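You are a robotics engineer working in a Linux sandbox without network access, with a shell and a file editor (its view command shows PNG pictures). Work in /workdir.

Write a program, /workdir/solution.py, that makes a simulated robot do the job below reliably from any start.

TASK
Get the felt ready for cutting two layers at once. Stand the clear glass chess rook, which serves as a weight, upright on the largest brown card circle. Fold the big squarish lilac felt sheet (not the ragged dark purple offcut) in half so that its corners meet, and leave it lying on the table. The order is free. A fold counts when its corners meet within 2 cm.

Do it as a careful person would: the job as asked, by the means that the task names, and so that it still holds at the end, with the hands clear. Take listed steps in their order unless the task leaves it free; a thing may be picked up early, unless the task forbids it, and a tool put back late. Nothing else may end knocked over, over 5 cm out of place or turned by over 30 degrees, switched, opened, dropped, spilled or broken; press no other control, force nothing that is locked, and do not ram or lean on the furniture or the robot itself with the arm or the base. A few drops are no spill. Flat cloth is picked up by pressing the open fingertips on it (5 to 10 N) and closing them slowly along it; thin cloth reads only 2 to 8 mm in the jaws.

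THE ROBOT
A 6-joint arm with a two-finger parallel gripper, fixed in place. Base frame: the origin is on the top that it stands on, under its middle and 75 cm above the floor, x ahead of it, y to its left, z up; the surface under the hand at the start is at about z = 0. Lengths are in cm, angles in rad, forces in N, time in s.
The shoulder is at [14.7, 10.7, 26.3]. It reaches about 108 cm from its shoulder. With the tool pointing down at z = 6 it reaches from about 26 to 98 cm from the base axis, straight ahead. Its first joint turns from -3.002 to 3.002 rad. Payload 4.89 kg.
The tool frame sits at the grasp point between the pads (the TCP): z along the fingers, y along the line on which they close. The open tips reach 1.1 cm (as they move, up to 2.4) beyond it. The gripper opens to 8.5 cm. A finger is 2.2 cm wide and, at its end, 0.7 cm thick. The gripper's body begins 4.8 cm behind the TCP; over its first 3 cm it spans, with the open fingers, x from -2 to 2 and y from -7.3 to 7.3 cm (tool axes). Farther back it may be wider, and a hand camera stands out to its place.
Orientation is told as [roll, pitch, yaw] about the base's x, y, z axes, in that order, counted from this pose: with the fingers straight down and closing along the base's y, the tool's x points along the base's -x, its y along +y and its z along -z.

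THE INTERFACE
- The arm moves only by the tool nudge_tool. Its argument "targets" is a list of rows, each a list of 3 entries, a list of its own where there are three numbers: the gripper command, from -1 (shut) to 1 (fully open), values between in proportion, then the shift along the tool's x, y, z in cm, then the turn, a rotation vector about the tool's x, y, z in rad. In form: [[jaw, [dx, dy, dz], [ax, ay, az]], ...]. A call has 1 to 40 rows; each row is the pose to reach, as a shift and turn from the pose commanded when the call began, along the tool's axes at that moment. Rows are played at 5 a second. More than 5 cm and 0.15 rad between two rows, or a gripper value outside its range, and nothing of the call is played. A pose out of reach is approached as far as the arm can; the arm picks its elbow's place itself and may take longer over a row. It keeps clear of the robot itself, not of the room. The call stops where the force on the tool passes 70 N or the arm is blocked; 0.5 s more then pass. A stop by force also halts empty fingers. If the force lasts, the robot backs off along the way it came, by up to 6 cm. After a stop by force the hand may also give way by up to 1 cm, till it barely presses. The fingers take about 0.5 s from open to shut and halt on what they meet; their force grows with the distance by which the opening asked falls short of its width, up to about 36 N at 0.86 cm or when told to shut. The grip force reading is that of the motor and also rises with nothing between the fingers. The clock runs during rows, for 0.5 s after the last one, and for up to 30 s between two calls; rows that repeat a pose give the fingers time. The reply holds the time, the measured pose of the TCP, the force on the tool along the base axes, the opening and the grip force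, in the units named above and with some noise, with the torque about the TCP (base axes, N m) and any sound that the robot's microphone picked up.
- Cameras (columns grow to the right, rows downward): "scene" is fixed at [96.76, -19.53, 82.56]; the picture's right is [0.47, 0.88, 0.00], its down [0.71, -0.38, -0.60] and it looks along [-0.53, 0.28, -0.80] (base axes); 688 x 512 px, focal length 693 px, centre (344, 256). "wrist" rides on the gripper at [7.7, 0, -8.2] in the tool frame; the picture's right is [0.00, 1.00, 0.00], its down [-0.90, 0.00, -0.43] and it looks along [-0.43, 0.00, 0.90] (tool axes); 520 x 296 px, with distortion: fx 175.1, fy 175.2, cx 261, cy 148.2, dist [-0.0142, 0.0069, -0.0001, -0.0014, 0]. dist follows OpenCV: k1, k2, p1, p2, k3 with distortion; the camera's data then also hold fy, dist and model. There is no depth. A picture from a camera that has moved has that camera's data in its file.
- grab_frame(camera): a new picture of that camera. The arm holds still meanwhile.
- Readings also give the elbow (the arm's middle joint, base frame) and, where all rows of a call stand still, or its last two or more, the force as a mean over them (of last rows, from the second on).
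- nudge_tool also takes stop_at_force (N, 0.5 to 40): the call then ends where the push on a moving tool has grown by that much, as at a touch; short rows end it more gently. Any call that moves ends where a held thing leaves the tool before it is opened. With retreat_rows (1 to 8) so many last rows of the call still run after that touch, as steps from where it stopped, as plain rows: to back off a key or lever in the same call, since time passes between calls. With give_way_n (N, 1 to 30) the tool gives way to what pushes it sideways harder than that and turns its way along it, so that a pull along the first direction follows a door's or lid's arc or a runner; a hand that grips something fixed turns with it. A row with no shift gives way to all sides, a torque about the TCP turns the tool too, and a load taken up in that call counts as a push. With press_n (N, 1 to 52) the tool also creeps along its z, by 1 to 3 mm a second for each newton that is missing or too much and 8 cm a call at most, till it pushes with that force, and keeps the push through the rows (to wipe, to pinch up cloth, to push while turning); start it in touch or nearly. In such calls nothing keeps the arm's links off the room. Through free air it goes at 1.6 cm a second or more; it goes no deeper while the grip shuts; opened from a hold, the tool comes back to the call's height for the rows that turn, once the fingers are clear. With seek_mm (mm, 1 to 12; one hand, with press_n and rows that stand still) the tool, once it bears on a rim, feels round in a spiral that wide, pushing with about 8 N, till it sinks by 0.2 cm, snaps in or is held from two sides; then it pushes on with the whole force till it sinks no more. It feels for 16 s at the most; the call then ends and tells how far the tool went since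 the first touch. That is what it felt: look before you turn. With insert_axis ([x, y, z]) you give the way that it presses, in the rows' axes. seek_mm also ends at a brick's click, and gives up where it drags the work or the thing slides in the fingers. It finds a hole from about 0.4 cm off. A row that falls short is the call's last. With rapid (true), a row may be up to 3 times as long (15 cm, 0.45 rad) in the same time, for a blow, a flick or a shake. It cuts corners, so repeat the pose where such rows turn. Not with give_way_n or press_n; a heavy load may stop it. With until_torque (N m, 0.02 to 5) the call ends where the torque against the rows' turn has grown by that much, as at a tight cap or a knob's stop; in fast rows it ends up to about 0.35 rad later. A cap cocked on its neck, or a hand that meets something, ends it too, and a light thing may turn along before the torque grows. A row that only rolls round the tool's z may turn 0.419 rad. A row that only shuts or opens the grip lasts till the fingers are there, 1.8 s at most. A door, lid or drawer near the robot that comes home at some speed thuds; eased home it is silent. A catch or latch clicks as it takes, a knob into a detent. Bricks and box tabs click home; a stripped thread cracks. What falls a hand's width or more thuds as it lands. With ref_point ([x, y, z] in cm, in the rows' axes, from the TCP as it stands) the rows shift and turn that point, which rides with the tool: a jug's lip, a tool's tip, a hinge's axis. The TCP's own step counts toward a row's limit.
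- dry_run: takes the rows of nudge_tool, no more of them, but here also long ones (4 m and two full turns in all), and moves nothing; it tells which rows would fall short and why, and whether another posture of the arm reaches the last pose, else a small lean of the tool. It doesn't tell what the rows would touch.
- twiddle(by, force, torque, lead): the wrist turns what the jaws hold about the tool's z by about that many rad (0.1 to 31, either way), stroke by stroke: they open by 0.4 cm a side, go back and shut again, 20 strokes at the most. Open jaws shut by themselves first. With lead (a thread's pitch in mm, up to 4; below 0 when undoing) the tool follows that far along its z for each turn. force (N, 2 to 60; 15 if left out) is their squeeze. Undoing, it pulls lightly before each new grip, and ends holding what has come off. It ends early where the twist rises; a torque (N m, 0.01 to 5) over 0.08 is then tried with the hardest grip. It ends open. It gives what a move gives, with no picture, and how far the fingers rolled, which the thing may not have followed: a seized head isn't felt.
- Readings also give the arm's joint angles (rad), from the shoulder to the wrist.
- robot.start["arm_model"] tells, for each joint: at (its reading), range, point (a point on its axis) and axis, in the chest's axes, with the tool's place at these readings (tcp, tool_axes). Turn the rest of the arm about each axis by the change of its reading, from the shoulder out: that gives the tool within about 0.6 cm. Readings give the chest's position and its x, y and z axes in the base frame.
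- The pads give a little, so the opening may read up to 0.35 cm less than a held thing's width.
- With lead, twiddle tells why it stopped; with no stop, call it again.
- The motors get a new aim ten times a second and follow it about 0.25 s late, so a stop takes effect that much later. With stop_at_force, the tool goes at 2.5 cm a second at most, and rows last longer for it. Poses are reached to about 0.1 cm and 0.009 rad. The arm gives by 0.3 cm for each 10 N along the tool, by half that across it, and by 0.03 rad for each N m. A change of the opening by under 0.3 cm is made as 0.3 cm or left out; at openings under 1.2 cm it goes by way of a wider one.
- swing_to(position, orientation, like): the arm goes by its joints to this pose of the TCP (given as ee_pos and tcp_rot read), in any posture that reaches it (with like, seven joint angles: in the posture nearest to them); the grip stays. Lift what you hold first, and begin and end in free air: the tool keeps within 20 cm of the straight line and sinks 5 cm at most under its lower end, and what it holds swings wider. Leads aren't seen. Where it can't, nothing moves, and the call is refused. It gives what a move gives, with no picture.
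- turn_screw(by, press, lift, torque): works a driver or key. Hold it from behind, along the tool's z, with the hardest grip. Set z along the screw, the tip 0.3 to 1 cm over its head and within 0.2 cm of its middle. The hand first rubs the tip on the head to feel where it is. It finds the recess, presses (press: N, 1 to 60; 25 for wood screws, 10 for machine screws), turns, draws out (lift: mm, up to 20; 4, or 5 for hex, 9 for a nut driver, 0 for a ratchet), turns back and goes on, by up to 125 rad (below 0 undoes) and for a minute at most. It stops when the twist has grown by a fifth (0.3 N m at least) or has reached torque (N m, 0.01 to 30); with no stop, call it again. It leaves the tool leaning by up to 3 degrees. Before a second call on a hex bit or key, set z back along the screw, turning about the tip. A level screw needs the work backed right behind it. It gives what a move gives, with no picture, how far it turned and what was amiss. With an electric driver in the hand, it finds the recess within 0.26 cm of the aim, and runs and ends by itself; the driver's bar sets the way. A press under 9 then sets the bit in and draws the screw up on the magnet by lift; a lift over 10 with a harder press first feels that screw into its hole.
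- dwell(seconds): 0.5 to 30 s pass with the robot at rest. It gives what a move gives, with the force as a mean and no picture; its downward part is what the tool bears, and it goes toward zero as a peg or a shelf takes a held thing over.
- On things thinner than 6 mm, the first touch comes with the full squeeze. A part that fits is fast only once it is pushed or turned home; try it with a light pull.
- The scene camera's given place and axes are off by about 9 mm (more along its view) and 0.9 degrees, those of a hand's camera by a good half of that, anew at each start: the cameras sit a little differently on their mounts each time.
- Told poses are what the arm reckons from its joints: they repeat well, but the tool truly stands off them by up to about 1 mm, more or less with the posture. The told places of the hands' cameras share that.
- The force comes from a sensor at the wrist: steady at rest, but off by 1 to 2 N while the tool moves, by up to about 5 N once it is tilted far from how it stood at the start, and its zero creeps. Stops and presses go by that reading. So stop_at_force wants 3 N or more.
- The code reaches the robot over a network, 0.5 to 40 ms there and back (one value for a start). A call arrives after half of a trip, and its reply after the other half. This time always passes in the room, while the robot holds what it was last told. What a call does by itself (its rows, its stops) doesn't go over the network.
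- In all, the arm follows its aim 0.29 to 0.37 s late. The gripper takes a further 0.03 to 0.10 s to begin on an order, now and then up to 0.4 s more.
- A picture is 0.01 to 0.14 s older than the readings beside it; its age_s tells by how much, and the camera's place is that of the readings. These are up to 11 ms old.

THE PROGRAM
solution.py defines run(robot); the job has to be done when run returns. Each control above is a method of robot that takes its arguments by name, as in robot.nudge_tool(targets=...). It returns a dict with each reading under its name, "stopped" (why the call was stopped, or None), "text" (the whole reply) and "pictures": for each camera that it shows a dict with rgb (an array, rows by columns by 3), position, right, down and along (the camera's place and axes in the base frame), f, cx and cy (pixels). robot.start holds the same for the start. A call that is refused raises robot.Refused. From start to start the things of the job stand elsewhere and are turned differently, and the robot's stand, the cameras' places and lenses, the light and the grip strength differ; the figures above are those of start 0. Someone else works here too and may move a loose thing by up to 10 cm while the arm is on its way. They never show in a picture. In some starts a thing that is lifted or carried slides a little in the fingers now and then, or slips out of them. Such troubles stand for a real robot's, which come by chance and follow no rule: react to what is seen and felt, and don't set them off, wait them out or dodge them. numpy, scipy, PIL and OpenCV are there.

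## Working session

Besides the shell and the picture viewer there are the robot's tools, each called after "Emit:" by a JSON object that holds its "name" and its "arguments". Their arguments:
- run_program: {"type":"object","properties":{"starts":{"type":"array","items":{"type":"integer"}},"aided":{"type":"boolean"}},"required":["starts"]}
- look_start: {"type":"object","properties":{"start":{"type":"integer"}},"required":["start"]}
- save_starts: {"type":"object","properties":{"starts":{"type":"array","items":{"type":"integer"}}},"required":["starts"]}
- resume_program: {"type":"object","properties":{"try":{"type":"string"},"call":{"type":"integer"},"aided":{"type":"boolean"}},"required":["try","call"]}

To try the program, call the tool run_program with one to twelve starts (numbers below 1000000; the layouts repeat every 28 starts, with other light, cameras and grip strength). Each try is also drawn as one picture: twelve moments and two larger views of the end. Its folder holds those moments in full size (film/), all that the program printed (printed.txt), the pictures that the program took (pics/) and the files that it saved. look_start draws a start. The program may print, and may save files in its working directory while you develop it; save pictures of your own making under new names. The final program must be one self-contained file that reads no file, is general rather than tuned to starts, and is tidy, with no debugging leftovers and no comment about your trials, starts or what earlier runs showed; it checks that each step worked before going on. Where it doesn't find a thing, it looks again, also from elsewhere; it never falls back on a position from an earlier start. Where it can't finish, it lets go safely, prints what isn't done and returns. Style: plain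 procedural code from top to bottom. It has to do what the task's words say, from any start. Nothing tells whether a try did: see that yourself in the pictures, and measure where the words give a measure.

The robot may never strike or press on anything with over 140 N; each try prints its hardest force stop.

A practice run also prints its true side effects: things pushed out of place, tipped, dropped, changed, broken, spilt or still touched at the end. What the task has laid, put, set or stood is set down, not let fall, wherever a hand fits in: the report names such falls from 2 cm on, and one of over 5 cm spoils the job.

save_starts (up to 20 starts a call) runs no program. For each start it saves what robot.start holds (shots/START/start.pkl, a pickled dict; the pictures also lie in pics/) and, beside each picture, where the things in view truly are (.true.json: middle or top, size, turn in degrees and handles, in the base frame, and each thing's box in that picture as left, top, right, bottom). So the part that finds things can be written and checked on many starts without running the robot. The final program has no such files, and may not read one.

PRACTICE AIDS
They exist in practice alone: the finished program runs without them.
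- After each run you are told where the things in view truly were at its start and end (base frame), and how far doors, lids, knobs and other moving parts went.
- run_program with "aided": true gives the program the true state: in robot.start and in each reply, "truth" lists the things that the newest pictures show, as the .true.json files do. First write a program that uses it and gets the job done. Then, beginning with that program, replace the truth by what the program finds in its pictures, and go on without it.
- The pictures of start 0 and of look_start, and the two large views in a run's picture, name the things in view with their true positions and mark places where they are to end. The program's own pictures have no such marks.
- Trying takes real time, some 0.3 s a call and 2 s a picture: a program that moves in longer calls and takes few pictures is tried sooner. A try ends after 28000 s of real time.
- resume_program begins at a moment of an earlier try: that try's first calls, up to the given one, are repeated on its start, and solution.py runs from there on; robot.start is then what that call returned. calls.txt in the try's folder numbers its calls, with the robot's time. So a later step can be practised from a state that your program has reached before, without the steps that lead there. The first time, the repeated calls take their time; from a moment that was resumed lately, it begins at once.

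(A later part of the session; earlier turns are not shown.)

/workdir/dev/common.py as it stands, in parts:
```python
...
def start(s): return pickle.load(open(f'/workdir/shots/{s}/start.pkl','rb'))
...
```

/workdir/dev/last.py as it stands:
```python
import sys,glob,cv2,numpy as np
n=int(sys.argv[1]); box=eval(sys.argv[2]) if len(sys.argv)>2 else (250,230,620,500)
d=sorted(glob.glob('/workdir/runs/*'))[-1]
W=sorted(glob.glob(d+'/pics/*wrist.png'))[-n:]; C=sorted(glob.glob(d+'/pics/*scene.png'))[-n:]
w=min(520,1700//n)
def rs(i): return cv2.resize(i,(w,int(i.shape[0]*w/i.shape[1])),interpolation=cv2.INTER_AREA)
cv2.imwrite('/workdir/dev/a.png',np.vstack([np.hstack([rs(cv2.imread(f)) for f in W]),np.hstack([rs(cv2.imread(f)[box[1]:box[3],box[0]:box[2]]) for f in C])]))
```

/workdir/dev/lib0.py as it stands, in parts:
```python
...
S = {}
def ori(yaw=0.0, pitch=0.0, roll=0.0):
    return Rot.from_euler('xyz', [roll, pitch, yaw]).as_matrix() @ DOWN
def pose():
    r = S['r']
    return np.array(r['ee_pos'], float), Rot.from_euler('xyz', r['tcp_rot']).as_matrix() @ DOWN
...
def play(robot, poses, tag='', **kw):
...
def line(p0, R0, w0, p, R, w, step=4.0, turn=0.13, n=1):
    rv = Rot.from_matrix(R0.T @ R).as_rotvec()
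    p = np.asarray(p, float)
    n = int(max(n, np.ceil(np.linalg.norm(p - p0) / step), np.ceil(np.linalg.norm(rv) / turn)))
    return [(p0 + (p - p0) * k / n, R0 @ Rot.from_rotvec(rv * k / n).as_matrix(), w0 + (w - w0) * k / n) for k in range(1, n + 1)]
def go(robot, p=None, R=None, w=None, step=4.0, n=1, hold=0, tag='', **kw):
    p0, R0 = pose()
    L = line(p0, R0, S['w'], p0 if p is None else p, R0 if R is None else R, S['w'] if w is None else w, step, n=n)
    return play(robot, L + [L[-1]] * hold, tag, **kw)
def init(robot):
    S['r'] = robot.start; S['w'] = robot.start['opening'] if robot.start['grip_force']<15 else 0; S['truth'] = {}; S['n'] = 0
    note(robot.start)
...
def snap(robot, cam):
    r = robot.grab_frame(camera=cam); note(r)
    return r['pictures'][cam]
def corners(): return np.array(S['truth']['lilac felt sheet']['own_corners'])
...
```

```bash
cd /workdir; python3 - <<'E'
import glob,cv2,numpy as np
rows=[]
for s,box in ((4,(60,200,460,470)),(8,(60,200,460,470))):
    d=f'runs/006_start{s}'
    W=sorted(glob.glob(d+'/pics/*wrist.png'))[-4:]; C=sorted(glob.glob(d+'/pics/*scene.png'))[-4:]
    w=420
    rs=lambda i: cv2.resize(i,(w,int(i.shape[0]*w/i.shape[1])),interpolation=cv2.INTER_AREA)
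    rows+=[np.hstack([rs(cv2.imread(f)) for f in W]),np.hstack([rs(cv2.imread(f)[box[1]:box[3],box[0]:box[2]]) for f in C])]
cv2.imwrite('dev/a.png',np.vstack(rows))
E
```

```text
(no output)
```

View /workdir/dev/a.png

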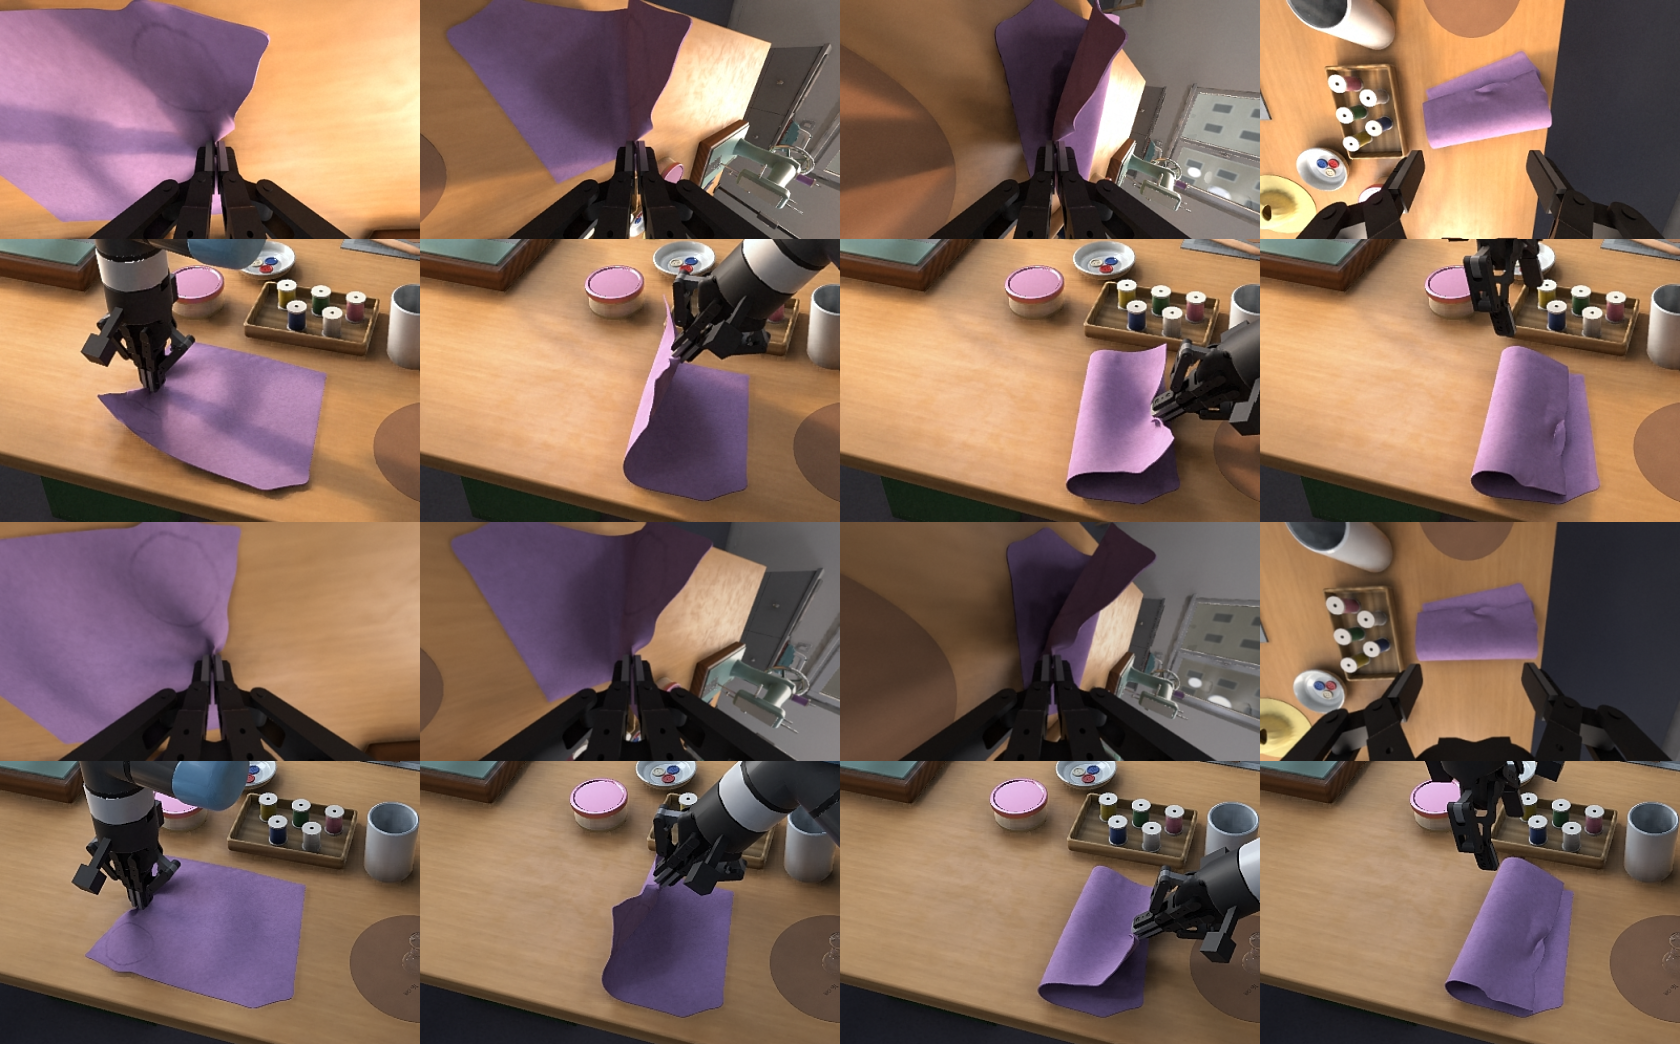

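```bash
cd /workdir && cat >> dev/lib0.py <<'E'
def rel(robot,tag=''):
    snap(robot,'scene')
    A,B,C,D=corners(); e=D-A; e[2]=0; e/=np.linalg.norm(e); n=np.array([e[1],-e[0],0]); t=S['truth']['lilac felt sheet']
    print('%s: B-A n %.2f e %.2f z %.1f | C-D n %.2f e %.2f z %.1f | d %.2f %.2f | mid %.2f %.2f ang %.1f top %.1f'%(tag,(B-A)@n,(B-A)@e,(B-A)[2],(C-D)@n,(C-D)@e,(C-D)[2],np.linalg.norm(B-A),np.linalg.norm(C-D),*((A+D)/2)[:2],np.degrees(np.arctan2(n[1],n[0])),t['top_z']))
    m=(A+D)/2; m[2]=0
    return m,n,e
E
cat > dev/e5.py <<'E'
def stroke(robot,fr,at,h,dn,de,rot=0,W=7.5,tag=''):
    m,n,e=fr; yaw=np.arctan2(n[1],n[0]); p=m+n*at; tip=1.55
    go(robot,p+[0,0,7],ori(yaw),W)
    L=line(*pose(),W,p+[0,0,h+tip],ori(yaw),W,step=1)
    q=p+n*dn+e*de
    L+=[L[-1]]+line(L[-1][0],L[-1][1],W,q+[0,0,h+tip],ori(yaw+rot),W,step=0.3,turn=0.03)
    L+=[L[-1]]+line(L[-1][0],L[-1][1],W,q+[0,0,7],ori(yaw+rot),W,step=1)
    play(robot,L)
    return rel(robot,'at %.1f h %.1f dn %.1f de %.1f rot %.2f'%(at,h,dn,de,rot))
def run(robot):
    init(robot)
    fr=rel(robot,'start')
    for a in [(9,1.8,-1,0),(9,1.8,-1,0),(9,1.8,0,1),(9,1.8,0,-1),(9,1.8,0,0,0.1),(9,1.8,0,0,-0.1),(5,0.8,0,1),(5,0.8,0,-1),(5,0.8,1,0),(5,0.8,-1,0),(6,1.0,0,-0.6,0.1),(6,1.0,0,0.6,-0.1)]:
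        fr=stroke(robot,fr,*a)
E
cat dev/lib0.py dev/e5.py > solution.py
```

```text
(no output)
```

Emit:
{"name": "resume_program", "arguments": {"try": "006_start8", "call": 43, "aided": true}}

```text
start 8: the program ran to its end; ended at 113 s after 37 calls; force stops 0; side effects: none; picture: runs/007_start8/film.png
truly, at the start (base frame, cm): glass chess rook middle [59.9, 0.1, 2.6], turned -17.0 degrees; large card circle middle [40.0, 0.0, 0.0], its own corners [[34.3, -5.7, 0.0], [45.7, -5.7, 0.0], [45.7, 5.7, 0.0], [34.3, 5.7, 0.0]], 100% lying open; lilac felt sheet middle [67.0, 1.0, 0.1], its own corners [[56.0, -8.5, 0.1], [77.6, -10.7, 0.2], [80.2, 10.2, 0.1], [53.7, 9.4, 0.1]], 100% lying open; thread spool middle [57.7, -16.3, 2.4], turned 0.0 degrees; thread spool middle [62.7, -16.3, 2.4], turned 0.0 degrees; thread spool middle [60.5, -20.7, 2.4], turned 0.0 degrees; thread spool middle [55.5, -20.7, 2.4], turned 0.0 degrees; pencil pot middle [46.5, -16.0, 4.5], turned 0.0 degrees; thread spool middle [65.5, -20.7, 2.4], turned 0.0 degrees; wooden spool tray middle [61.0, -18.5, 1.1], turned 2.0 degrees; button tin lid middle [78.5, -18.0, 3.6], turned 0.0 degrees; button tin middle [78.5, -18.0, 1.9], turned 0.0 degrees; button middle [71.3, -28.3, 0.9], turned 30.0 degrees; button dish middle [72.0, -29.5, 1.2], turned 0.0 degrees; button middle [71.3, -30.7, 0.9], turned 60.0 degrees; button middle [73.4, -29.5, 0.9], turned 0.0 degrees
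truly, at the end (base frame, cm): glass chess rook middle [40.1, -0.1, 2.5], turned -18.0 degrees; large card circle middle [40.0, 0.0, 0.0], its own corners [[34.3, -5.7, 0.0], [45.7, -5.7, 0.0], [45.7, 5.7, 0.0], [34.3, 5.7, 0.0]], 100% lying open; lilac felt sheet middle [59.5, 1.9, 1.0], its own corners [[54.8, -8.1, 0.1], [54.8, -9.1, 0.2], [53.6, 11.6, 0.8], [51.9, 9.8, 0.1]], 52% lying open; thread spool middle [57.7, -16.3, 2.4], turned 0.0 degrees; thread spool middle [62.7, -16.3, 2.4], turned 0.0 degrees; wooden spool tray middle [61.0, -18.5, 1.1], turned 2.0 degrees; pencil pot middle [46.5, -16.0, 4.5], turned 0.0 degrees; thread spool middle [60.5, -20.7, 2.4], turned 0.0 degrees; thread spool middle [55.5, -20.7, 2.4], turned 0.0 degrees; thread spool middle [65.5, -20.7, 2.4], turned 0.0 degrees; button tin lid middle [78.5, -18.0, 3.6], turned 0.0 degrees; button tin middle [78.5, -18.0, 1.9], turned 0.0 degrees; button dish middle [72.0, -29.5, 1.2], turned 0.0 degrees; button middle [73.4, -29.5, 0.9], turned 0.0 degrees; framed magnet board middle [32.0, -24.5, 6.4], turned 0.0 degrees
truly, parts that move: presser foot lever turns from 0 (shut) to 60 (open) degrees: 0 at the start, 0 to 0 on the way, 0 at the end
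start: B-A n 1.38 e -1.29 z 0.2 | C-D n 3.41 e 1.27 z 0.2 | d 1.90 3.64 | mid 53.55 0.50 ang 11.1 top 3.9
at 9.0 h 1.8 dn -1.0 de 0.0 rot 0.00: B-A n 0.27 e -1.27 z 0.1 | C-D n 1.85 e 1.19 z 0.4 | d 1.30 2.23 | mid 53.55 0.55 ang 10.4 top 3.5
at 9.0 h 1.8 dn -1.0 de 0.0 rot 0.00: B-A n -0.36 e -1.46 z 0.1 | C-D n 0.72 e 1.19 z 0.9 | d 1.51 1.66 | mid 53.50 0.55 ang 10.1 top 3.4
at 9.0 h 1.8 dn 0.0 de 1.0 rot 0.00: B-A n -0.72 e -0.97 z 0.0 | C-D n 1.19 e 1.68 z 1.0 | d 1.21 2.29 | mid 53.35 1.05 ang 12.4 top 3.2
at 9.0 h 1.8 dn 0.0 de -1.0 rot 0.00: B-A n -0.25 e -1.48 z 0.1 | C-D n 0.89 e 1.07 z 0.9 | d 1.50 1.66 | mid 53.30 0.85 ang 9.5 top 3.2
at 9.0 h 1.8 dn 0.0 de 0.0 rot 0.10: B-A n 0.01 e -1.73 z 0.1 | C-D n 0.86 e 0.87 z 0.8 | d 1.73 1.46 | mid 53.30 0.85 ang 9.5 top 3.1
at 9.0 h 1.8 dn 0.0 de 0.0 rot -0.10: B-A n -0.57 e -1.02 z 0.0 | C-D n 1.25 e 1.53 z 1.0 | d 1.17 2.21 | mid 53.30 0.85 ang 8.9 top 3.1
at 5.0 h 0.8 dn 0.0 de 1.0 rot 0.00: B-A n -0.55 e -0.93 z 0.0 | C-D n 1.36 e 1.61 z 1.0 | d 1.08 2.33 | mid 53.30 0.85 ang 8.9 top 3.1
at 5.0 h 0.8 dn 0.0 de -1.0 rot 0.00: B-A n -0.20 e -1.28 z 0.1 | C-D n 1.22 e 1.33 z 1.0 | d 1.30 2.06 | mid 53.30 0.85 ang 8.9 top 3.2
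at 5.0 h 0.8 dn 1.0 de 0.0 rot 0.00: B-A n 0.63 e -1.12 z 0.1 | C-D n 2.76 e 1.38 z 0.2 | d 1.28 3.09 | mid 53.35 0.85 ang 9.2 top 3.3
at 5.0 h 0.8 dn -1.0 de 0.0 rot 0.00: B-A n -0.08 e -1.10 z 0.1 | C-D n 1.75 e 1.44 z 0.7 | d 1.11 2.37 | mid 53.35 0.85 ang 9.2 top 3.1
at 6.0 h 1.0 dn 0.0 de -0.6 rot 0.10: B-A n 0.80 e -1.95 z 0.1 | C-D n 1.33 e 0.70 z 0.2 | d 2.11 1.51 | mid 53.35 0.85 ang 9.2 top 3.1
at 6.0 h 1.0 dn 0.0 de 0.6 rot -0.10: B-A n -0.16 e -0.99 z 0.1 | C-D n 1.97 e 1.50 z 0.7 | d 1.00 2.57 | mid 53.35 0.85 ang 9.2 top 3.1
```

```bash
cd /workdir && sed '/^def run/,$d' dev/e5.py > dev/st.py && cat > dev/e6.py <<'E'
def press(robot,fr,at,de,W=7.5,F=8,skew=0):
    m,n,e=fr; yaw=np.arctan2(n[1],n[0])+skew; p=m+n*at+e*de
    go(robot,p+[0,0,6],ori(yaw),W)
    go(robot,p+[0,0,2.6],ori(yaw),W,step=1)
    go(robot,n=8,press_n=F,tag='press')
    go(robot,p+[0,0,6],ori(yaw),W,step=1)
    return rel(robot,'press %.1f %.1f'%(at,de))
def run(robot):
    init(robot)
    fr=rel(robot,'start')
    fr=stroke(robot,fr,6,1,-0.6,-0.3,0.06)
    def view():
        m,n,e=fr
        go(robot,m+n*6+e*2+[0,0,12],ori(-1.4),8.5);snap(robot,'wrist');snap(robot,'scene')
    view()
    fr=press(robot,fr,9.5,-1,skew=-0.12)
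    fr=press(robot,fr,10.8,-1,skew=-0.12)
    view()
    fr=press(robot,fr,11.3,3,skew=-0.12)
    fr=press(robot,fr,10.3,-5,skew=-0.12)
    view()
    S['r']=robot.dwell(seconds=10);rel(robot,'later')
E
cat dev/lib0.py dev/st.py dev/e6.py > solution.py
```

```text
(no output)
```

Emit:
{"name": "resume_program", "arguments": {"try": "007_start8", "call": 80, "aided": true}}

```text
start 8: the program ran to its end; ended at 168 s after 35 calls; force stops 0; side effects: none; picture: runs/008_start8/film.png
truly, at the start (base frame, cm): glass chess rook middle [59.9, 0.1, 2.6], turned -17.0 degrees; large card circle middle [40.0, 0.0, 0.0], its own corners [[34.3, -5.7, 0.0], [45.7, -5.7, 0.0], [45.7, 5.7, 0.0], [34.3, 5.7, 0.0]], 100% lying open; lilac felt sheet middle [67.0, 1.0, 0.1], its own corners [[56.0, -8.5, 0.1], [77.6, -10.7, 0.2], [80.2, 10.2, 0.1], [53.7, 9.4, 0.1]], 100% lying open; thread spool middle [57.7, -16.3, 2.4], turned 0.0 degrees; thread spool middle [62.7, -16.3, 2.4], turned 0.0 degrees; thread spool middle [60.5, -20.7, 2.4], turned 0.0 degrees; thread spool middle [55.5, -20.7, 2.4], turned 0.0 degrees; pencil pot middle [46.5, -16.0, 4.5], turned 0.0 degrees; thread spool middle [65.5, -20.7, 2.4], turned 0.0 degrees; wooden spool tray middle [61.0, -18.5, 1.1], turned 2.0 degrees; button tin lid middle [78.5, -18.0, 3.6], turned 0.0 degrees; button tin middle [78.5, -18.0, 1.9], turned 0.0 degrees; button middle [71.3, -28.3, 0.9], turned 30.0 degrees; button dish middle [72.0, -29.5, 1.2], turned 0.0 degrees; button middle [71.3, -30.7, 0.9], turned 60.0 degrees; button middle [73.4, -29.5, 0.9], turned 0.0 degrees
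truly, at the end (base frame, cm): glass chess rook middle [40.1, -0.1, 2.5], turned -18.0 degrees; large card circle middle [40.0, 0.0, 0.0], its own corners [[34.3, -5.7, 0.0], [45.7, -5.7, 0.0], [45.7, 5.7, 0.0], [34.3, 5.7, 0.0]], 100% lying open; lilac felt sheet middle [59.4, 2.1, 0.4], its own corners [[54.4, -7.4, 0.1], [53.9, -9.0, 0.3], [53.0, 11.7, 1.8], [52.8, 10.7, 0.1]], 55% lying open; thread spool middle [57.7, -16.3, 2.4], turned 0.0 degrees; thread spool middle [62.7, -16.3, 2.4], turned 0.0 degrees; pencil pot middle [46.5, -16.0, 4.5], turned 0.0 degrees; wooden spool tray middle [61.0, -18.5, 1.1], turned 2.0 degrees; thread spool middle [60.5, -20.7, 2.4], turned 0.0 degrees; thread spool middle [55.5, -20.7, 2.4], turned 0.0 degrees; thread spool middle [65.5, -20.7, 2.4], turned 0.0 degrees; button tin lid middle [78.5, -18.0, 3.6], turned 0.0 degrees; button tin middle [78.5, -18.0, 1.9], turned 0.0 degrees; framed magnet board middle [32.0, -24.5, 6.4], turned 0.0 degrees
truly, parts that move: presser foot lever turns from 0 (shut) to 60 (open) degrees: 0 at the start, 0 to 0 on the way, 0 at the end; presser foot slides from 0 (shut) to 9 (open) mm: 0 at the start, 0 to 0 on the way, 0 at the end
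start: B-A n -0.16 e -0.99 z 0.1 | C-D n 1.97 e 1.50 z 0.7 | d 1.00 2.57 | mid 53.35 0.85 ang 9.2 top 3.1
at 6.0 h 1.0 dn -0.6 de -0.3 rot 0.06: B-A n -0.19 e -1.18 z 0.1 | C-D n 1.56 e 1.47 z 0.9 | d 1.20 2.32 | mid 53.35 0.85 ang 9.2 top 3.1
press t 128.3 [62.95, 1.38, 1.68] [0.002, -0.002, 0.04] F [-2.3, -0.1, 8.6] op 7.63 g 1.9  ['mean force: [-1.29, -0.16, 5.16]']
press 9.5 -1.0: B-A n -0.67 e -1.01 z 0.2 | C-D n 1.24 e 1.42 z 1.5 | d 1.22 2.41 | mid 53.35 0.85 ang 9.2 top 2.7
press t 134.4 [64.17, 1.55, 1.68] [0.002, -0.002, 0.04] F [-2.1, 0.2, 8.0] op 7.63 g 2.8  ['mean force: [-1.11, 0.05, 4.9]']
press 10.8 -1.0: B-A n -0.87 e -1.41 z 0.3 | C-D n 0.44 e 1.16 z 1.7 | d 1.68 2.10 | mid 53.65 1.40 ang 6.7 top 2.7
press t 146.6 [64.56, 5.66, 1.69] [0.004, -0.005, -0.005] F [-0.6, 0.5, 7.9] op 7.56 g 2.4  ['mean force: [-0.58, 0.23, 4.91]']
press 11.3 3.0: B-A n -0.68 e -1.64 z 0.5 | C-D n 0.30 e 0.97 z 1.7 | d 1.84 1.98 | mid 53.65 1.50 ang 6.0 top 2.4
press t 153.3 [64.47, -2.38, 1.69] [-0.004, -0.005, -0.012] F [-2.0, 0.4, 8.1] op 7.56 g 2.3  ['mean force: [-1.0, 0.1, 4.5]']
press 10.3 -5.0: B-A n -0.64 e -1.55 z 0.2 | C-D n 0.29 e 0.98 z 1.7 | d 1.69 1.98 | mid 53.60 1.65 ang 5.1 top 1.8
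later: B-A n -0.64 e -1.55 z 0.2 | C-D n 0.29 e 0.98 z 1.7 | d 1.69 1.98 | mid 53.60 1.65 ang 5.1 top 1.8
```

```bash
cd /workdir; python3 dev/last.py 3 "(160,230,460,470)"
```

```text
(no output)
```

View /workdir/dev/a.png

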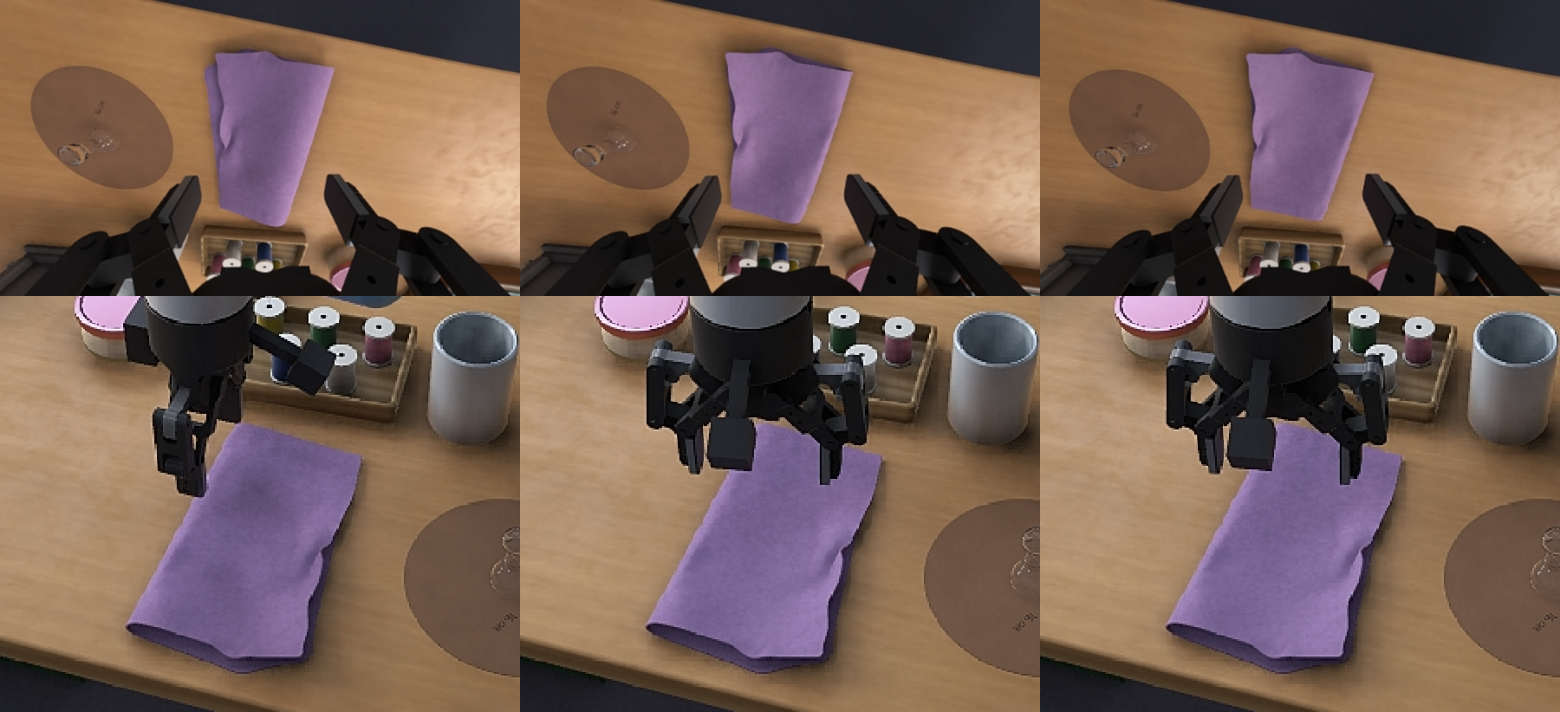

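```bash
cd /workdir && cat >> dev/lib0.py <<'E'
def frame(P,Q):
    e=(Q-P); e[2]=0; e/=np.linalg.norm(e); n=np.array([e[1],-e[0],0]); m=(P+Q)/2; m[2]=0
    return m,n,e,np.arctan2(n[1],n[0])
def rel2(robot,tag=''):
    snap(robot,'scene')
    A,B,C,D=corners(); m,n,e,a=frame(B,C); t=S['truth']['lilac felt sheet']
    print('%s: A-B n %.2f e %.2f z %.1f | D-C n %.2f e %.2f z %.1f | d %.2f %.2f | mid %.2f %.2f ang %.1f top %.1f AD %.1f'%(tag,(A-B)@n,(A-B)@e,(A-B)[2],(D-C)@n,(D-C)@e,(D-C)[2],np.linalg.norm(B-A),np.linalg.norm(C-D),*m[:2],np.degrees(a),t['top_z'],np.linalg.norm(A-D)))
    return m,n,e
E
cat > dev/e7.py <<'E'
def fold(robot,depth=1.6,W=3.0,shift=1.0,tilt=0.7,H=9,zend=3.0,over=0.0,F=6):
    rel2(robot,'flat')
    A,B,C,D = corners()
    m0,n0,e0,y0=frame(A,D); m1,n1,e1,y1=frame(B,C)
    def T(tip,tilt,yw):
        R=ori(yw-np.pi/2)@Rot.from_rotvec([tilt,0,0]).as_matrix()
        return np.array(tip)-R[:,2]*2.4,R
    R=ori(y0-np.pi/2)
    g=m0+n0*(depth-W/2)
    go(robot,[g[0],g[1],10],R,W)
    go(robot,[g[0],g[1],3.0],R)
    go(robot,[g[0],g[1],1.0],R,step=0.2,stop_at_force=3)
    go(robot,n=4,press_n=F)
    p,_=pose(); g=g+n0*W/2*shift
    go(robot,[g[0],g[1],p[2]],R,w=0,n=10,hold=2,press_n=F,tag='close')
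    snap(robot,'wrist');rel2(robot,'pinched')
    end=m1+n1*over
    def path(a):
        s=(1-np.cos(a))/2
        p,R=T(g+(end-g)*s+[0,0,H*np.sin(a)+zend*s],tilt*s,y0+(y1-y0)*s); return p,R,0
    play(robot,[path(a) for a in np.linspace(0.1,2.0,18)])
    snap(robot,'wrist');rel2(robot,'mid')
    A,B,C,D = corners(); m1,n1,e1,y1=frame(B,C); end=m1+n1*over
    play(robot,[path(a) for a in np.linspace(2.1,np.pi,12)],'arc')
    snap(robot,'wrist');rel2(robot,'down')
    go(robot,w=2.0,n=5)
    p,R=pose()
    go(robot,p-R[:,2]*1+[0,0,3],R,step=1)
    go(robot,[m1[0]-4,m1[1],13],ori(0,0.1),8.5)
    snap(robot,'wrist');return rel2(robot,'END')
def run(robot):
    init(robot)
    rk = np.array(S['truth']['glass chess rook']['centre']);card = np.array(S['truth']['large card circle']['centre'])
    key=round(robot.start['ee_pos'][0])
    go(robot, [rk[0], rk[1], 20], ori(), 6)
    go(robot, [rk[0], rk[1], 9], ori(), 6);snap(robot,'wrist');rk = np.array(S['truth']['glass chess rook']['centre'])
    go(robot, [rk[0], rk[1], 9], ori(), 6)
    go(robot, [rk[0], rk[1], 4.5], ori(), 6, step=2)
    go(robot, w=0, n=3)
    go(robot, [rk[0], rk[1], 6.2], ori(), step=1)
    go(robot, [card[0], card[1], 6.2], ori(), step=3)
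    go(robot, [card[0], card[1], 4.45], ori(), step=1)
    go(robot, w=5, n=2)
    go(robot, [card[0], card[1], 10], ori())
    kw=VAR[key]; print(kw)
    fold(robot,**kw)
E
cat dev/lib0.py dev/e7.py > solution.py; cat >> solution.py <<'E'
VAR={60:dict(depth=1.2,W=2.5),59:dict(depth=1.7),36:dict(depth=1.7,shift=-1),47:dict(depth=2.3,W=3.5,shift=0)}
E
```

```text
(no output)
```

Emit:
{"name": "run_program", "arguments": {"starts": [6,8,4,5], "aided": true}}

```text
start 6: the program ran to its end; ended at 41 s after 30 calls; force stops 0; side effects: none; picture: runs/009_start6/film.png
truly, at the start (base frame, cm): glass chess rook middle [65.7, 5.7, 2.6], turned -50.0 degrees; large card circle middle [35.0, 5.0, 0.0], its own corners [[29.3, -0.7, 0.0], [40.7, -0.7, 0.0], [40.7, 10.7, 0.0], [29.3, 10.7, 0.0]], 100% lying open; lilac felt sheet middle [62.0, 6.0, 0.1], its own corners [[50.9, -3.5, 0.1], [72.5, -5.8, 0.2], [75.2, 15.1, 0.1], [48.7, 14.5, 0.1]], 100% lying open; craft table top [36.0, -25.8, 0.0], turned 0.0 degrees; thread spool middle [57.7, -11.3, 2.4], turned 0.0 degrees; thread spool middle [52.7, -11.3, 2.4], turned 0.0 degrees; thread spool middle [60.5, -15.7, 2.4], turned 0.0 degrees; thread spool middle [55.5, -15.7, 2.4], turned 0.0 degrees; button tin lid middle [73.5, -13.0, 3.6], turned 0.0 degrees; wooden spool tray middle [56.0, -13.5, 1.1], turned 2.0 degrees; thread spool middle [50.5, -15.7, 2.4], turned 0.0 degrees; button tin middle [73.5, -13.0, 1.9], turned 0.0 degrees; pencil pot middle [41.5, -11.0, 4.5], turned 0.0 degrees; button middle [66.3, -23.3, 0.9], turned 30.0 degrees; button dish middle [67.0, -24.5, 1.2], turned 0.0 degrees; button middle [68.4, -24.5, 0.9], turned 0.0 degrees
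truly, at the end (base frame, cm): glass chess rook middle [34.9, 5.0, 2.5], turned -51.0 degrees; large card circle middle [35.0, 5.0, 0.0], its own corners [[29.3, -0.7, 0.0], [40.7, -0.7, 0.0], [40.7, 10.7, 0.0], [29.3, 10.7, 0.0]], 100% lying open; lilac felt sheet middle [61.6, 6.0, 0.1], its own corners [[50.6, -3.5, 0.1], [72.2, -5.8, 0.2], [74.8, 15.1, 0.1], [48.3, 14.5, 0.1]], 100% lying open; craft table top [36.0, -25.8, 0.0], turned 0.0 degrees; button tin lid middle [73.5, -13.0, 3.6], turned 0.0 degrees; button tin middle [73.5, -13.0, 1.9], turned 0.0 degrees; thread spool middle [57.7, -11.3, 2.4], turned 0.0 degrees; thread spool middle [60.5, -15.7, 2.4], turned 0.0 degrees; thread spool middle [52.7, -11.3, 2.4], turned 0.0 degrees; wooden spool tray middle [56.0, -13.5, 1.1], turned 2.0 degrees; thread spool middle [55.5, -15.7, 2.4], turned 0.0 degrees; thread spool middle [50.5, -15.7, 2.4], turned 0.0 degrees; button middle [66.3, -23.3, 0.9], turned 30.0 degrees; button middle [68.4, -24.5, 0.9], turned 0.0 degrees; button dish middle [67.0, -24.5, 1.2], turned 0.0 degrees; button middle [66.3, -25.7, 0.9], turned 60.0 degrees
{'depth': 1.2, 'W': 2.5}
flat: A-B n -21.72 e -0.49 z -0.1 | D-C n -26.20 e -3.99 z 0.0 | d 21.72 26.51 | mid 73.85 4.65 ang -7.4 top 0.4 AD 18.1
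close t 25.9 [50.98, 5.7, 2.55] [-0.005, 0.0, -1.449] F [-0.9, 0.3, -0.2] op 0.0 g 26.5  ['mean force: [-1.84, 0.29, 8.42]']
pinched: A-B n -21.72 e -0.38 z -0.1 | D-C n -26.22 e -3.87 z 0.0 | d 21.72 26.51 | mid 73.60 4.65 ang -7.1 top 0.4 AD 18.1
mid: A-B n -21.72 e -0.38 z -0.1 | D-C n -26.22 e -3.87 z 0.0 | d 21.72 26.51 | mid 73.50 4.65 ang -7.1 top 0.4 AD 18.1
arc t 33.4 [75.06, 4.44, 4.81] [-0.7, 0.002, -1.688] F [2.6, 0.9, 0.7] op 0.0 g 26.6  []
down: A-B n -21.72 e -0.38 z -0.1 | D-C n -26.22 e -3.87 z 0.0 | d 21.72 26.51 | mid 73.50 4.65 ang -7.1 top 0.4 AD 18.1
END: A-B n -21.72 e -0.38 z -0.1 | D-C n -26.22 e -3.87 z 0.0 | d 21.72 26.51 | mid 73.50 4.65 ang -7.1 top 0.4 AD 18.1

start 8: the program crashed; ended at 27 s after 23 calls; force stops 0; side effects: none; picture: runs/009_start8/film.png
truly, at the start (base frame, cm): glass chess rook middle [59.9, 0.1, 2.6], turned -17.0 degrees; large card circle middle [40.0, 0.0, 0.0], its own corners [[34.3, -5.7, 0.0], [45.7, -5.7, 0.0], [45.7, 5.7, 0.0], [34.3, 5.7, 0.0]], 100% lying open; lilac felt sheet middle [67.0, 1.0, 0.1], its own corners [[56.0, -8.5, 0.1], [77.6, -10.7, 0.2], [80.2, 10.2, 0.1], [53.7, 9.4, 0.1]], 100% lying open; thread spool middle [57.7, -16.3, 2.4], turned 0.0 degrees; thread spool middle [62.7, -16.3, 2.4], turned 0.0 degrees; thread spool middle [60.5, -20.7, 2.4], turned 0.0 degrees; thread spool middle [55.5, -20.7, 2.4], turned 0.0 degrees; pencil pot middle [46.5, -16.0, 4.5], turned 0.0 degrees; thread spool middle [65.5, -20.7, 2.4], turned 0.0 degrees; wooden spool tray middle [61.0, -18.5, 1.1], turned 2.0 degrees; button tin lid middle [78.5, -18.0, 3.6], turned 0.0 degrees; button tin middle [78.5, -18.0, 1.9], turned 0.0 degrees; button middle [71.3, -28.3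, 0.9], turned 30.0 degrees; button dish middle [72.0, -29.5, 1.2], turned 0.0 degrees; button middle [71.3, -30.7, 0.9], turned 60.0 degrees; button middle [73.4, -29.5, 0.9], turned 0.0 degrees
truly, at the end (base frame, cm): glass chess rook middle [40.1, 0.0, 2.5], turned -19.0 degrees; large card circle middle [40.0, 0.0, 0.0], its own corners [[34.3, -5.7, 0.0], [45.7, -5.7, 0.0], [45.7, 5.7, 0.0], [34.3, 5.7, 0.0]], 100% lying open; lilac felt sheet middle [67.6, 0.9, 0.1], its own corners [[56.5, -8.5, 0.1], [78.1, -11.0, 0.2], [80.9, 9.9, 0.1], [54.4, 9.5, 0.1]], 100% lying open; thread spool middle [57.7, -16.3, 2.4], turned 0.0 degrees; wooden spool tray middle [61.0, -18.5, 1.1], turned 2.0 degrees; pencil pot middle [46.5, -16.0, 4.5], turned 0.0 degrees; thread spool middle [60.5, -20.7, 2.4], turned 0.0 degrees; thread spool middle [55.5, -20.7, 2.4], turned 0.0 degrees; button tin lid middle [78.5, -18.0, 3.6], turned 0.0 degrees; button tin middle [78.5, -18.0, 1.9], turned 0.0 degrees; button dish middle [72.0, -29.5, 1.2], turned 0.0 degrees; framed magnet board middle [32.0, -24.5, 6.4], turned 0.0 degrees
{'depth': 1.7}
flat: A-B n -21.71 e -0.48 z -0.1 | D-C n -26.20 e -4.07 z 0.0 | d 21.71 26.51 | mid 78.90 -0.25 ang -7.1 top 0.3 AD 18.0
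close t 25.1 [56.45, 0.65, 2.58] [-0.002, 0.0, -1.441] F [-1.2, -0.2, 5.3] op 0.35 g 6.2  ['mean force: [-1.83, -0.26, 6.24]']
pinched: A-B n -21.76 e -0.10 z -0.1 | D-C n -26.13 e -4.58 z 0.0 | d 21.76 26.53 | mid 79.00 -0.20 ang -7.1 top 1.3 AD 17.1
mid: A-B n -21.74 e -0.39 z -0.1 | D-C n -26.21 e -3.92 z 0.0 | d 21.74 26.50 | mid 79.50 -0.55 ang -7.6 top 0.4 AD 18.1
Traceback (most recent call last):
  File "solution.py", line 104, in run
    fold(robot,**kw)
    ~~~~^^^^^^^^^^^^
  File "solution.py", line 82, in fold
    play(robot,[path(a) for a in np.linspace(2.1,np.pi,12)],'arc')
    ~~~~^^^^^^^^^^^^^^^^^^^^^^^^^^^^^^^^^^^^^^^^^^^^^^^^^^^^^^^^^^
  File "solution.py", line 19, in play
    S['r'] = robot.nudge_tool(targets=rows, **kw)
             ~~~~~~~~~~~~~~~~^^^^^^^^^^^^^^^^^^^^
Refused: row 1 steps farther than a row can; nothing moved

start 4: the program ran to its end; ended at 43 s after 30 calls; force stops 0; side effects: none; picture: runs/009_start4/film.png
truly, at the start (base frame, cm): glass chess rook middle [79.2, 6.7, 2.6], turned 165.0 degrees; large card circle middle [40.0, 0.0, 0.0], its own corners [[34.3, -5.7, 0.0], [45.7, -5.7, 0.0], [45.7, 5.7, 0.0], [34.3, 5.7, 0.0]], 100% lying open; lilac felt sheet middle [67.0, 1.0, 0.1], its own corners [[56.0, -8.6, 0.1], [77.6, -10.7, 0.2], [80.2, 10.2, 0.1], [53.7, 9.4, 0.1]], 100% lying open; craft table top [41.0, -30.8, 0.0], turned 0.0 degrees; framed magnet board middle [32.0, -24.5, 6.4], turned 0.0 degrees; bead-head pin middle [22.0, -31.3, 5.9], turned 0.0 degrees; bead-head pin middle [23.5, -28.3, 4.8], turned 0.0 degrees; bead-head pin middle [21.9, -30.0, 5.4], turned 0.0 degrees; dome magnet middle [28.8, -26.1, 4.1], turned 0.0 degrees; bead-head pin middle [21.7, -32.7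, 5.2], turned 0.0 degrees; bead-head pin middle [20.6, -29.9, 5.0], turned 0.0 degrees; bead-head pin middle [20.8, -31.4, 5.0], turned 0.0 degrees; bead-head pin middle [19.9, -31.2, 5.3], turned 0.0 degrees; bead-head pin middle [21.5, -27.4, 3.9], turned 0.0 degrees; bead-head pin middle [20.4, -30.5, 4.6], turned 0.0 degrees; crystal magnet middle [26.1, -26.2, 2.8], turned 0.0 degrees
truly, at the end (base frame, cm): glass chess rook middle [40.0, 0.0, 2.5], turned 164.0 degrees; large card circle middle [40.0, 0.0, 0.0], its own corners [[34.3, -5.7, 0.0], [45.7, -5.7, 0.0], [45.7, 5.7, 0.0], [34.3, 5.7, 0.0]], 100% lying open; lilac felt sheet middle [70.0, 0.2, 1.3], its own corners [[72.2, -10.2, 1.0], [73.9, -11.5, 0.2], [78.0, 9.1, 0.1], [77.7, 6.7, 0.2]], 52% lying open; button tin lid middle [78.5, -18.0, 3.6], turned 0.0 degrees; thread spool middle [62.7, -16.3, 2.4], turned 0.0 degrees; button tin middle [78.5, -18.0, 1.9], turned 0.0 degrees; thread spool middle [65.5, -20.7, 2.4], turned 0.0 degrees; thread spool middle [57.7, -16.3, 2.4], turned 0.0 degrees; wooden spool tray middle [61.0, -18.5, 1.1], turned 2.0 degrees; thread spool middle [60.5, -20.7, 2.4], turned 0.0 degrees; thread spool middle [55.5, -20.7, 2.4], turned 0.0 degrees; button middle [71.3, -28.3, 0.9], turned 30.0 degrees; button dish middle [72.0, -29.5, 1.2], turned 0.0 degrees; pencil pot middle [46.5, -16.0, 4.5], turned 0.0 degrees; button middle [73.4, -29.5, 0.9], turned 0.0 degrees; button middle [71.3, -30.7, 0.9], turned 60.0 degrees
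truly, parts that move: presser foot lever turns from 0 (shut) to 60 (open) degrees: 0 at the start, 0 to 0 on the way, 0 at the end; presser foot slides from 0 (shut) to 9 (open) mm: 0 at the start, 0 to 0 on the way, 0 at the end; needle bar slides from 0 (shut) to 28 (open) mm: 0 at the start, 0 to 0 on the way, 0 at the end
{'depth': 1.7, 'shift': -1}
flat: A-B n -21.69 e -0.58 z -0.1 | D-C n -26.20 e -4.07 z 0.0 | d 21.70 26.51 | mid 78.90 -0.25 ang -7.1 top 0.3 AD 18.1
close t 28.1 [53.58, 0.23, 2.55] [0.0, 0.002, -1.444] F [1.9, 1.1, 7.8] op 0.27 g 4.5  ['mean force: [1.77, 0.71, 6.95]']
pinched: A-B n -21.68 e 0.33 z 0.4 | D-C n -25.81 e -4.88 z 2.3 | d 21.69 26.37 | mid 76.20 -0.55 ang -6.6 top 3.1 AD 16.4
mid: A-B n -3.94 e 2.38 z 10.8 | D-C n -2.36 e -2.00 z 10.4 | d 11.74 10.85 | mid 75.95 -1.20 ang -11.3 top 11.1 AD 16.7
arc t 35.7 [77.53, -1.57, 4.83] [-0.693, 0.005, -1.768] F [-1.6, -0.5, -0.3] op 0.15 g 39.5  []
down: A-B n 1.08 e 2.76 z 4.5 | D-C n 2.72 e -2.41 z 1.5 | d 5.39 3.94 | mid 75.95 -1.20 ang -11.3 top 5.0 AD 16.2
END: A-B n -1.92 e 0.94 z 0.8 | D-C n 0.17 e -2.41 z 0.1 | d 2.28 2.42 | mid 75.95 -1.20 ang -11.3 top 3.9 AD 17.8

start 5: the program ran to its end; ended at 40 s after 30 calls; force stops 0; side effects: none; picture: runs/009_start5/film.png
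truly, at the start (base frame, cm): glass chess rook middle [74.2, 0.2, 2.6], turned -146.0 degrees; large card circle middle [40.0, 5.0, 0.0], its own corners [[34.3, -0.7, 0.0], [45.7, -0.7, 0.0], [45.7, 10.7, 0.0], [34.3, 10.7, 0.0]], 100% lying open; lilac felt sheet middle [67.2, 6.1, 0.1], its own corners [[56.0, -3.2, 0.1], [77.6, -5.8, 0.2], [80.5, 15.1, 0.1], [54.0, 14.8, 0.1]], 100% lying open; pencil pot middle [46.5, -11.0, 4.5], turned 0.0 degrees; thread spool middle [57.7, -11.3, 2.4], turned 0.0 degrees; thread spool middle [62.7, -11.3, 2.4], turned 0.0 degrees; thread spool middle [55.5, -15.7, 2.4], turned 0.0 degrees; thread spool middle [60.5, -15.7, 2.4], turned 0.0 degrees; wooden spool tray middle [61.0, -13.5, 1.1], turned 2.0 degrees; framed magnet board middle [32.0, -19.5, 6.4], turned 0.0 degrees; thread spool middle [65.5, -15.7, 2.4], turned 0.0 degrees; button tin lid middle [78.5, -13.0, 3.6], turned 0.0 degrees
truly, at the end (base frame, cm): glass chess rook middle [40.1, 4.9, 2.5], turned -148.0 degrees; large card circle middle [40.0, 5.0, 0.0], its own corners [[34.3, -0.7, 0.0], [45.7, -0.7, 0.0], [45.7, 10.7, 0.0], [34.3, 10.7, 0.0]], 100% lying open; lilac felt sheet middle [73.4, 7.0, 1.3], its own corners [[79.5, -1.8, 0.3], [79.1, -3.7, 0.2], [77.9, 17.3, 0.1], [79.6, 15.8, 0.1]], 51% lying open; button tin lid middle [78.5, -13.0, 3.6], turned 0.0 degrees; button tin middle [78.5, -13.0, 1.9], turned 0.0 degrees; thread spool middle [62.7, -11.3, 2.4], turned 0.0 degrees; thread spool middle [65.5, -15.7, 2.4], turned 0.0 degrees; thread spool middle [57.7, -11.3, 2.4], turned 0.0 degrees; wooden spool tray middle [61.0, -13.5, 1.1], turned 2.0 degrees; thread spool middle [60.5, -15.7, 2.4], turned 0.0 degrees; thread spool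 middle [55.5, -15.7, 2.4], turned 0.0 degrees; button middle [71.3, -23.3, 0.9], turned 30.0 degrees; button middle [73.4, -24.5, 0.9], turned 0.0 degrees; button dish middle [72.0, -24.5, 1.2], turned 0.0 degrees; pencil pot middle [46.5, -11.0, 4.5], turned 0.0 degrees; button middle [71.3, -25.7, 0.9], turned 60.0 degrees
{'depth': 2.3, 'W': 3.5, 'shift': 0}
flat: A-B n -21.75 e -0.39 z -0.1 | D-C n -26.21 e -3.94 z 0.0 | d 21.76 26.50 | mid 79.05 4.65 ang -7.9 top 0.3 AD 18.1
close t 25.6 [55.61, 5.81, 2.61] [-0.005, 0.007, -1.459] F [0.8, -0.3, 5.5] op 0.32 g 9.9  ['mean force: [0.62, -0.35, 5.71]']
pinched: A-B n -21.57 e 0.65 z 1.8 | D-C n -25.75 e -4.80 z 0.0 | d 21.66 26.19 | mid 77.15 5.35 ang -5.7 top 2.6 AD 16.3
mid: A-B n -9.13 e 1.42 z 11.7 | D-C n -9.42 e -5.37 z 13.5 | d 14.91 17.32 | mid 78.50 6.80 ang 3.3 top 13.6 AD 14.3
arc t 33.1 [80.05, 6.93, 4.81] [-0.695, 0.005, -1.51] F [0.2, 0.9, -1.7] op 0.29 g 9.2  []
down: A-B n -0.02 e 3.21 z 6.6 | D-C n -1.22 e -3.84 z 7.5 | d 7.34 8.51 | mid 78.50 6.80 ang 3.3 top 7.6 AD 14.1
END: A-B n 0.51 e 1.87 z 0.1 | D-C n 1.61 e -1.59 z 0.0 | d 1.94 2.27 | mid 78.50 6.80 ang 3.3 top 3.8 AD 17.6
```

```bash
cd /workdir; cat > dev/lastw.py <<'E'
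import sys,glob,cv2,numpy as np
n=int(sys.argv[1]); pre=sys.argv[2] if len(sys.argv)>2 else sorted(glob.glob('/workdir/runs/*'))[-1].split('/')[-1][:3]
rows=[]
w=min(520,1700//n)
for d in sorted(glob.glob(f'/workdir/runs/{pre}_*')):
    W=sorted(glob.glob(d+'/pics/*wrist.png'))[-n:]
    r=np.hstack([cv2.resize(cv2.imread(f),(w,int(296*w/520)),interpolation=cv2.INTER_AREA) for f in W]); cv2.putText(r,d.split('/')[-1],(3,14),0,.5,(0,255,255),1); rows.append(r)
cv2.imwrite('/workdir/dev/a.png',np.vstack(rows))
E
python3 dev/lastw.py 4
```

```text
(no output)
```

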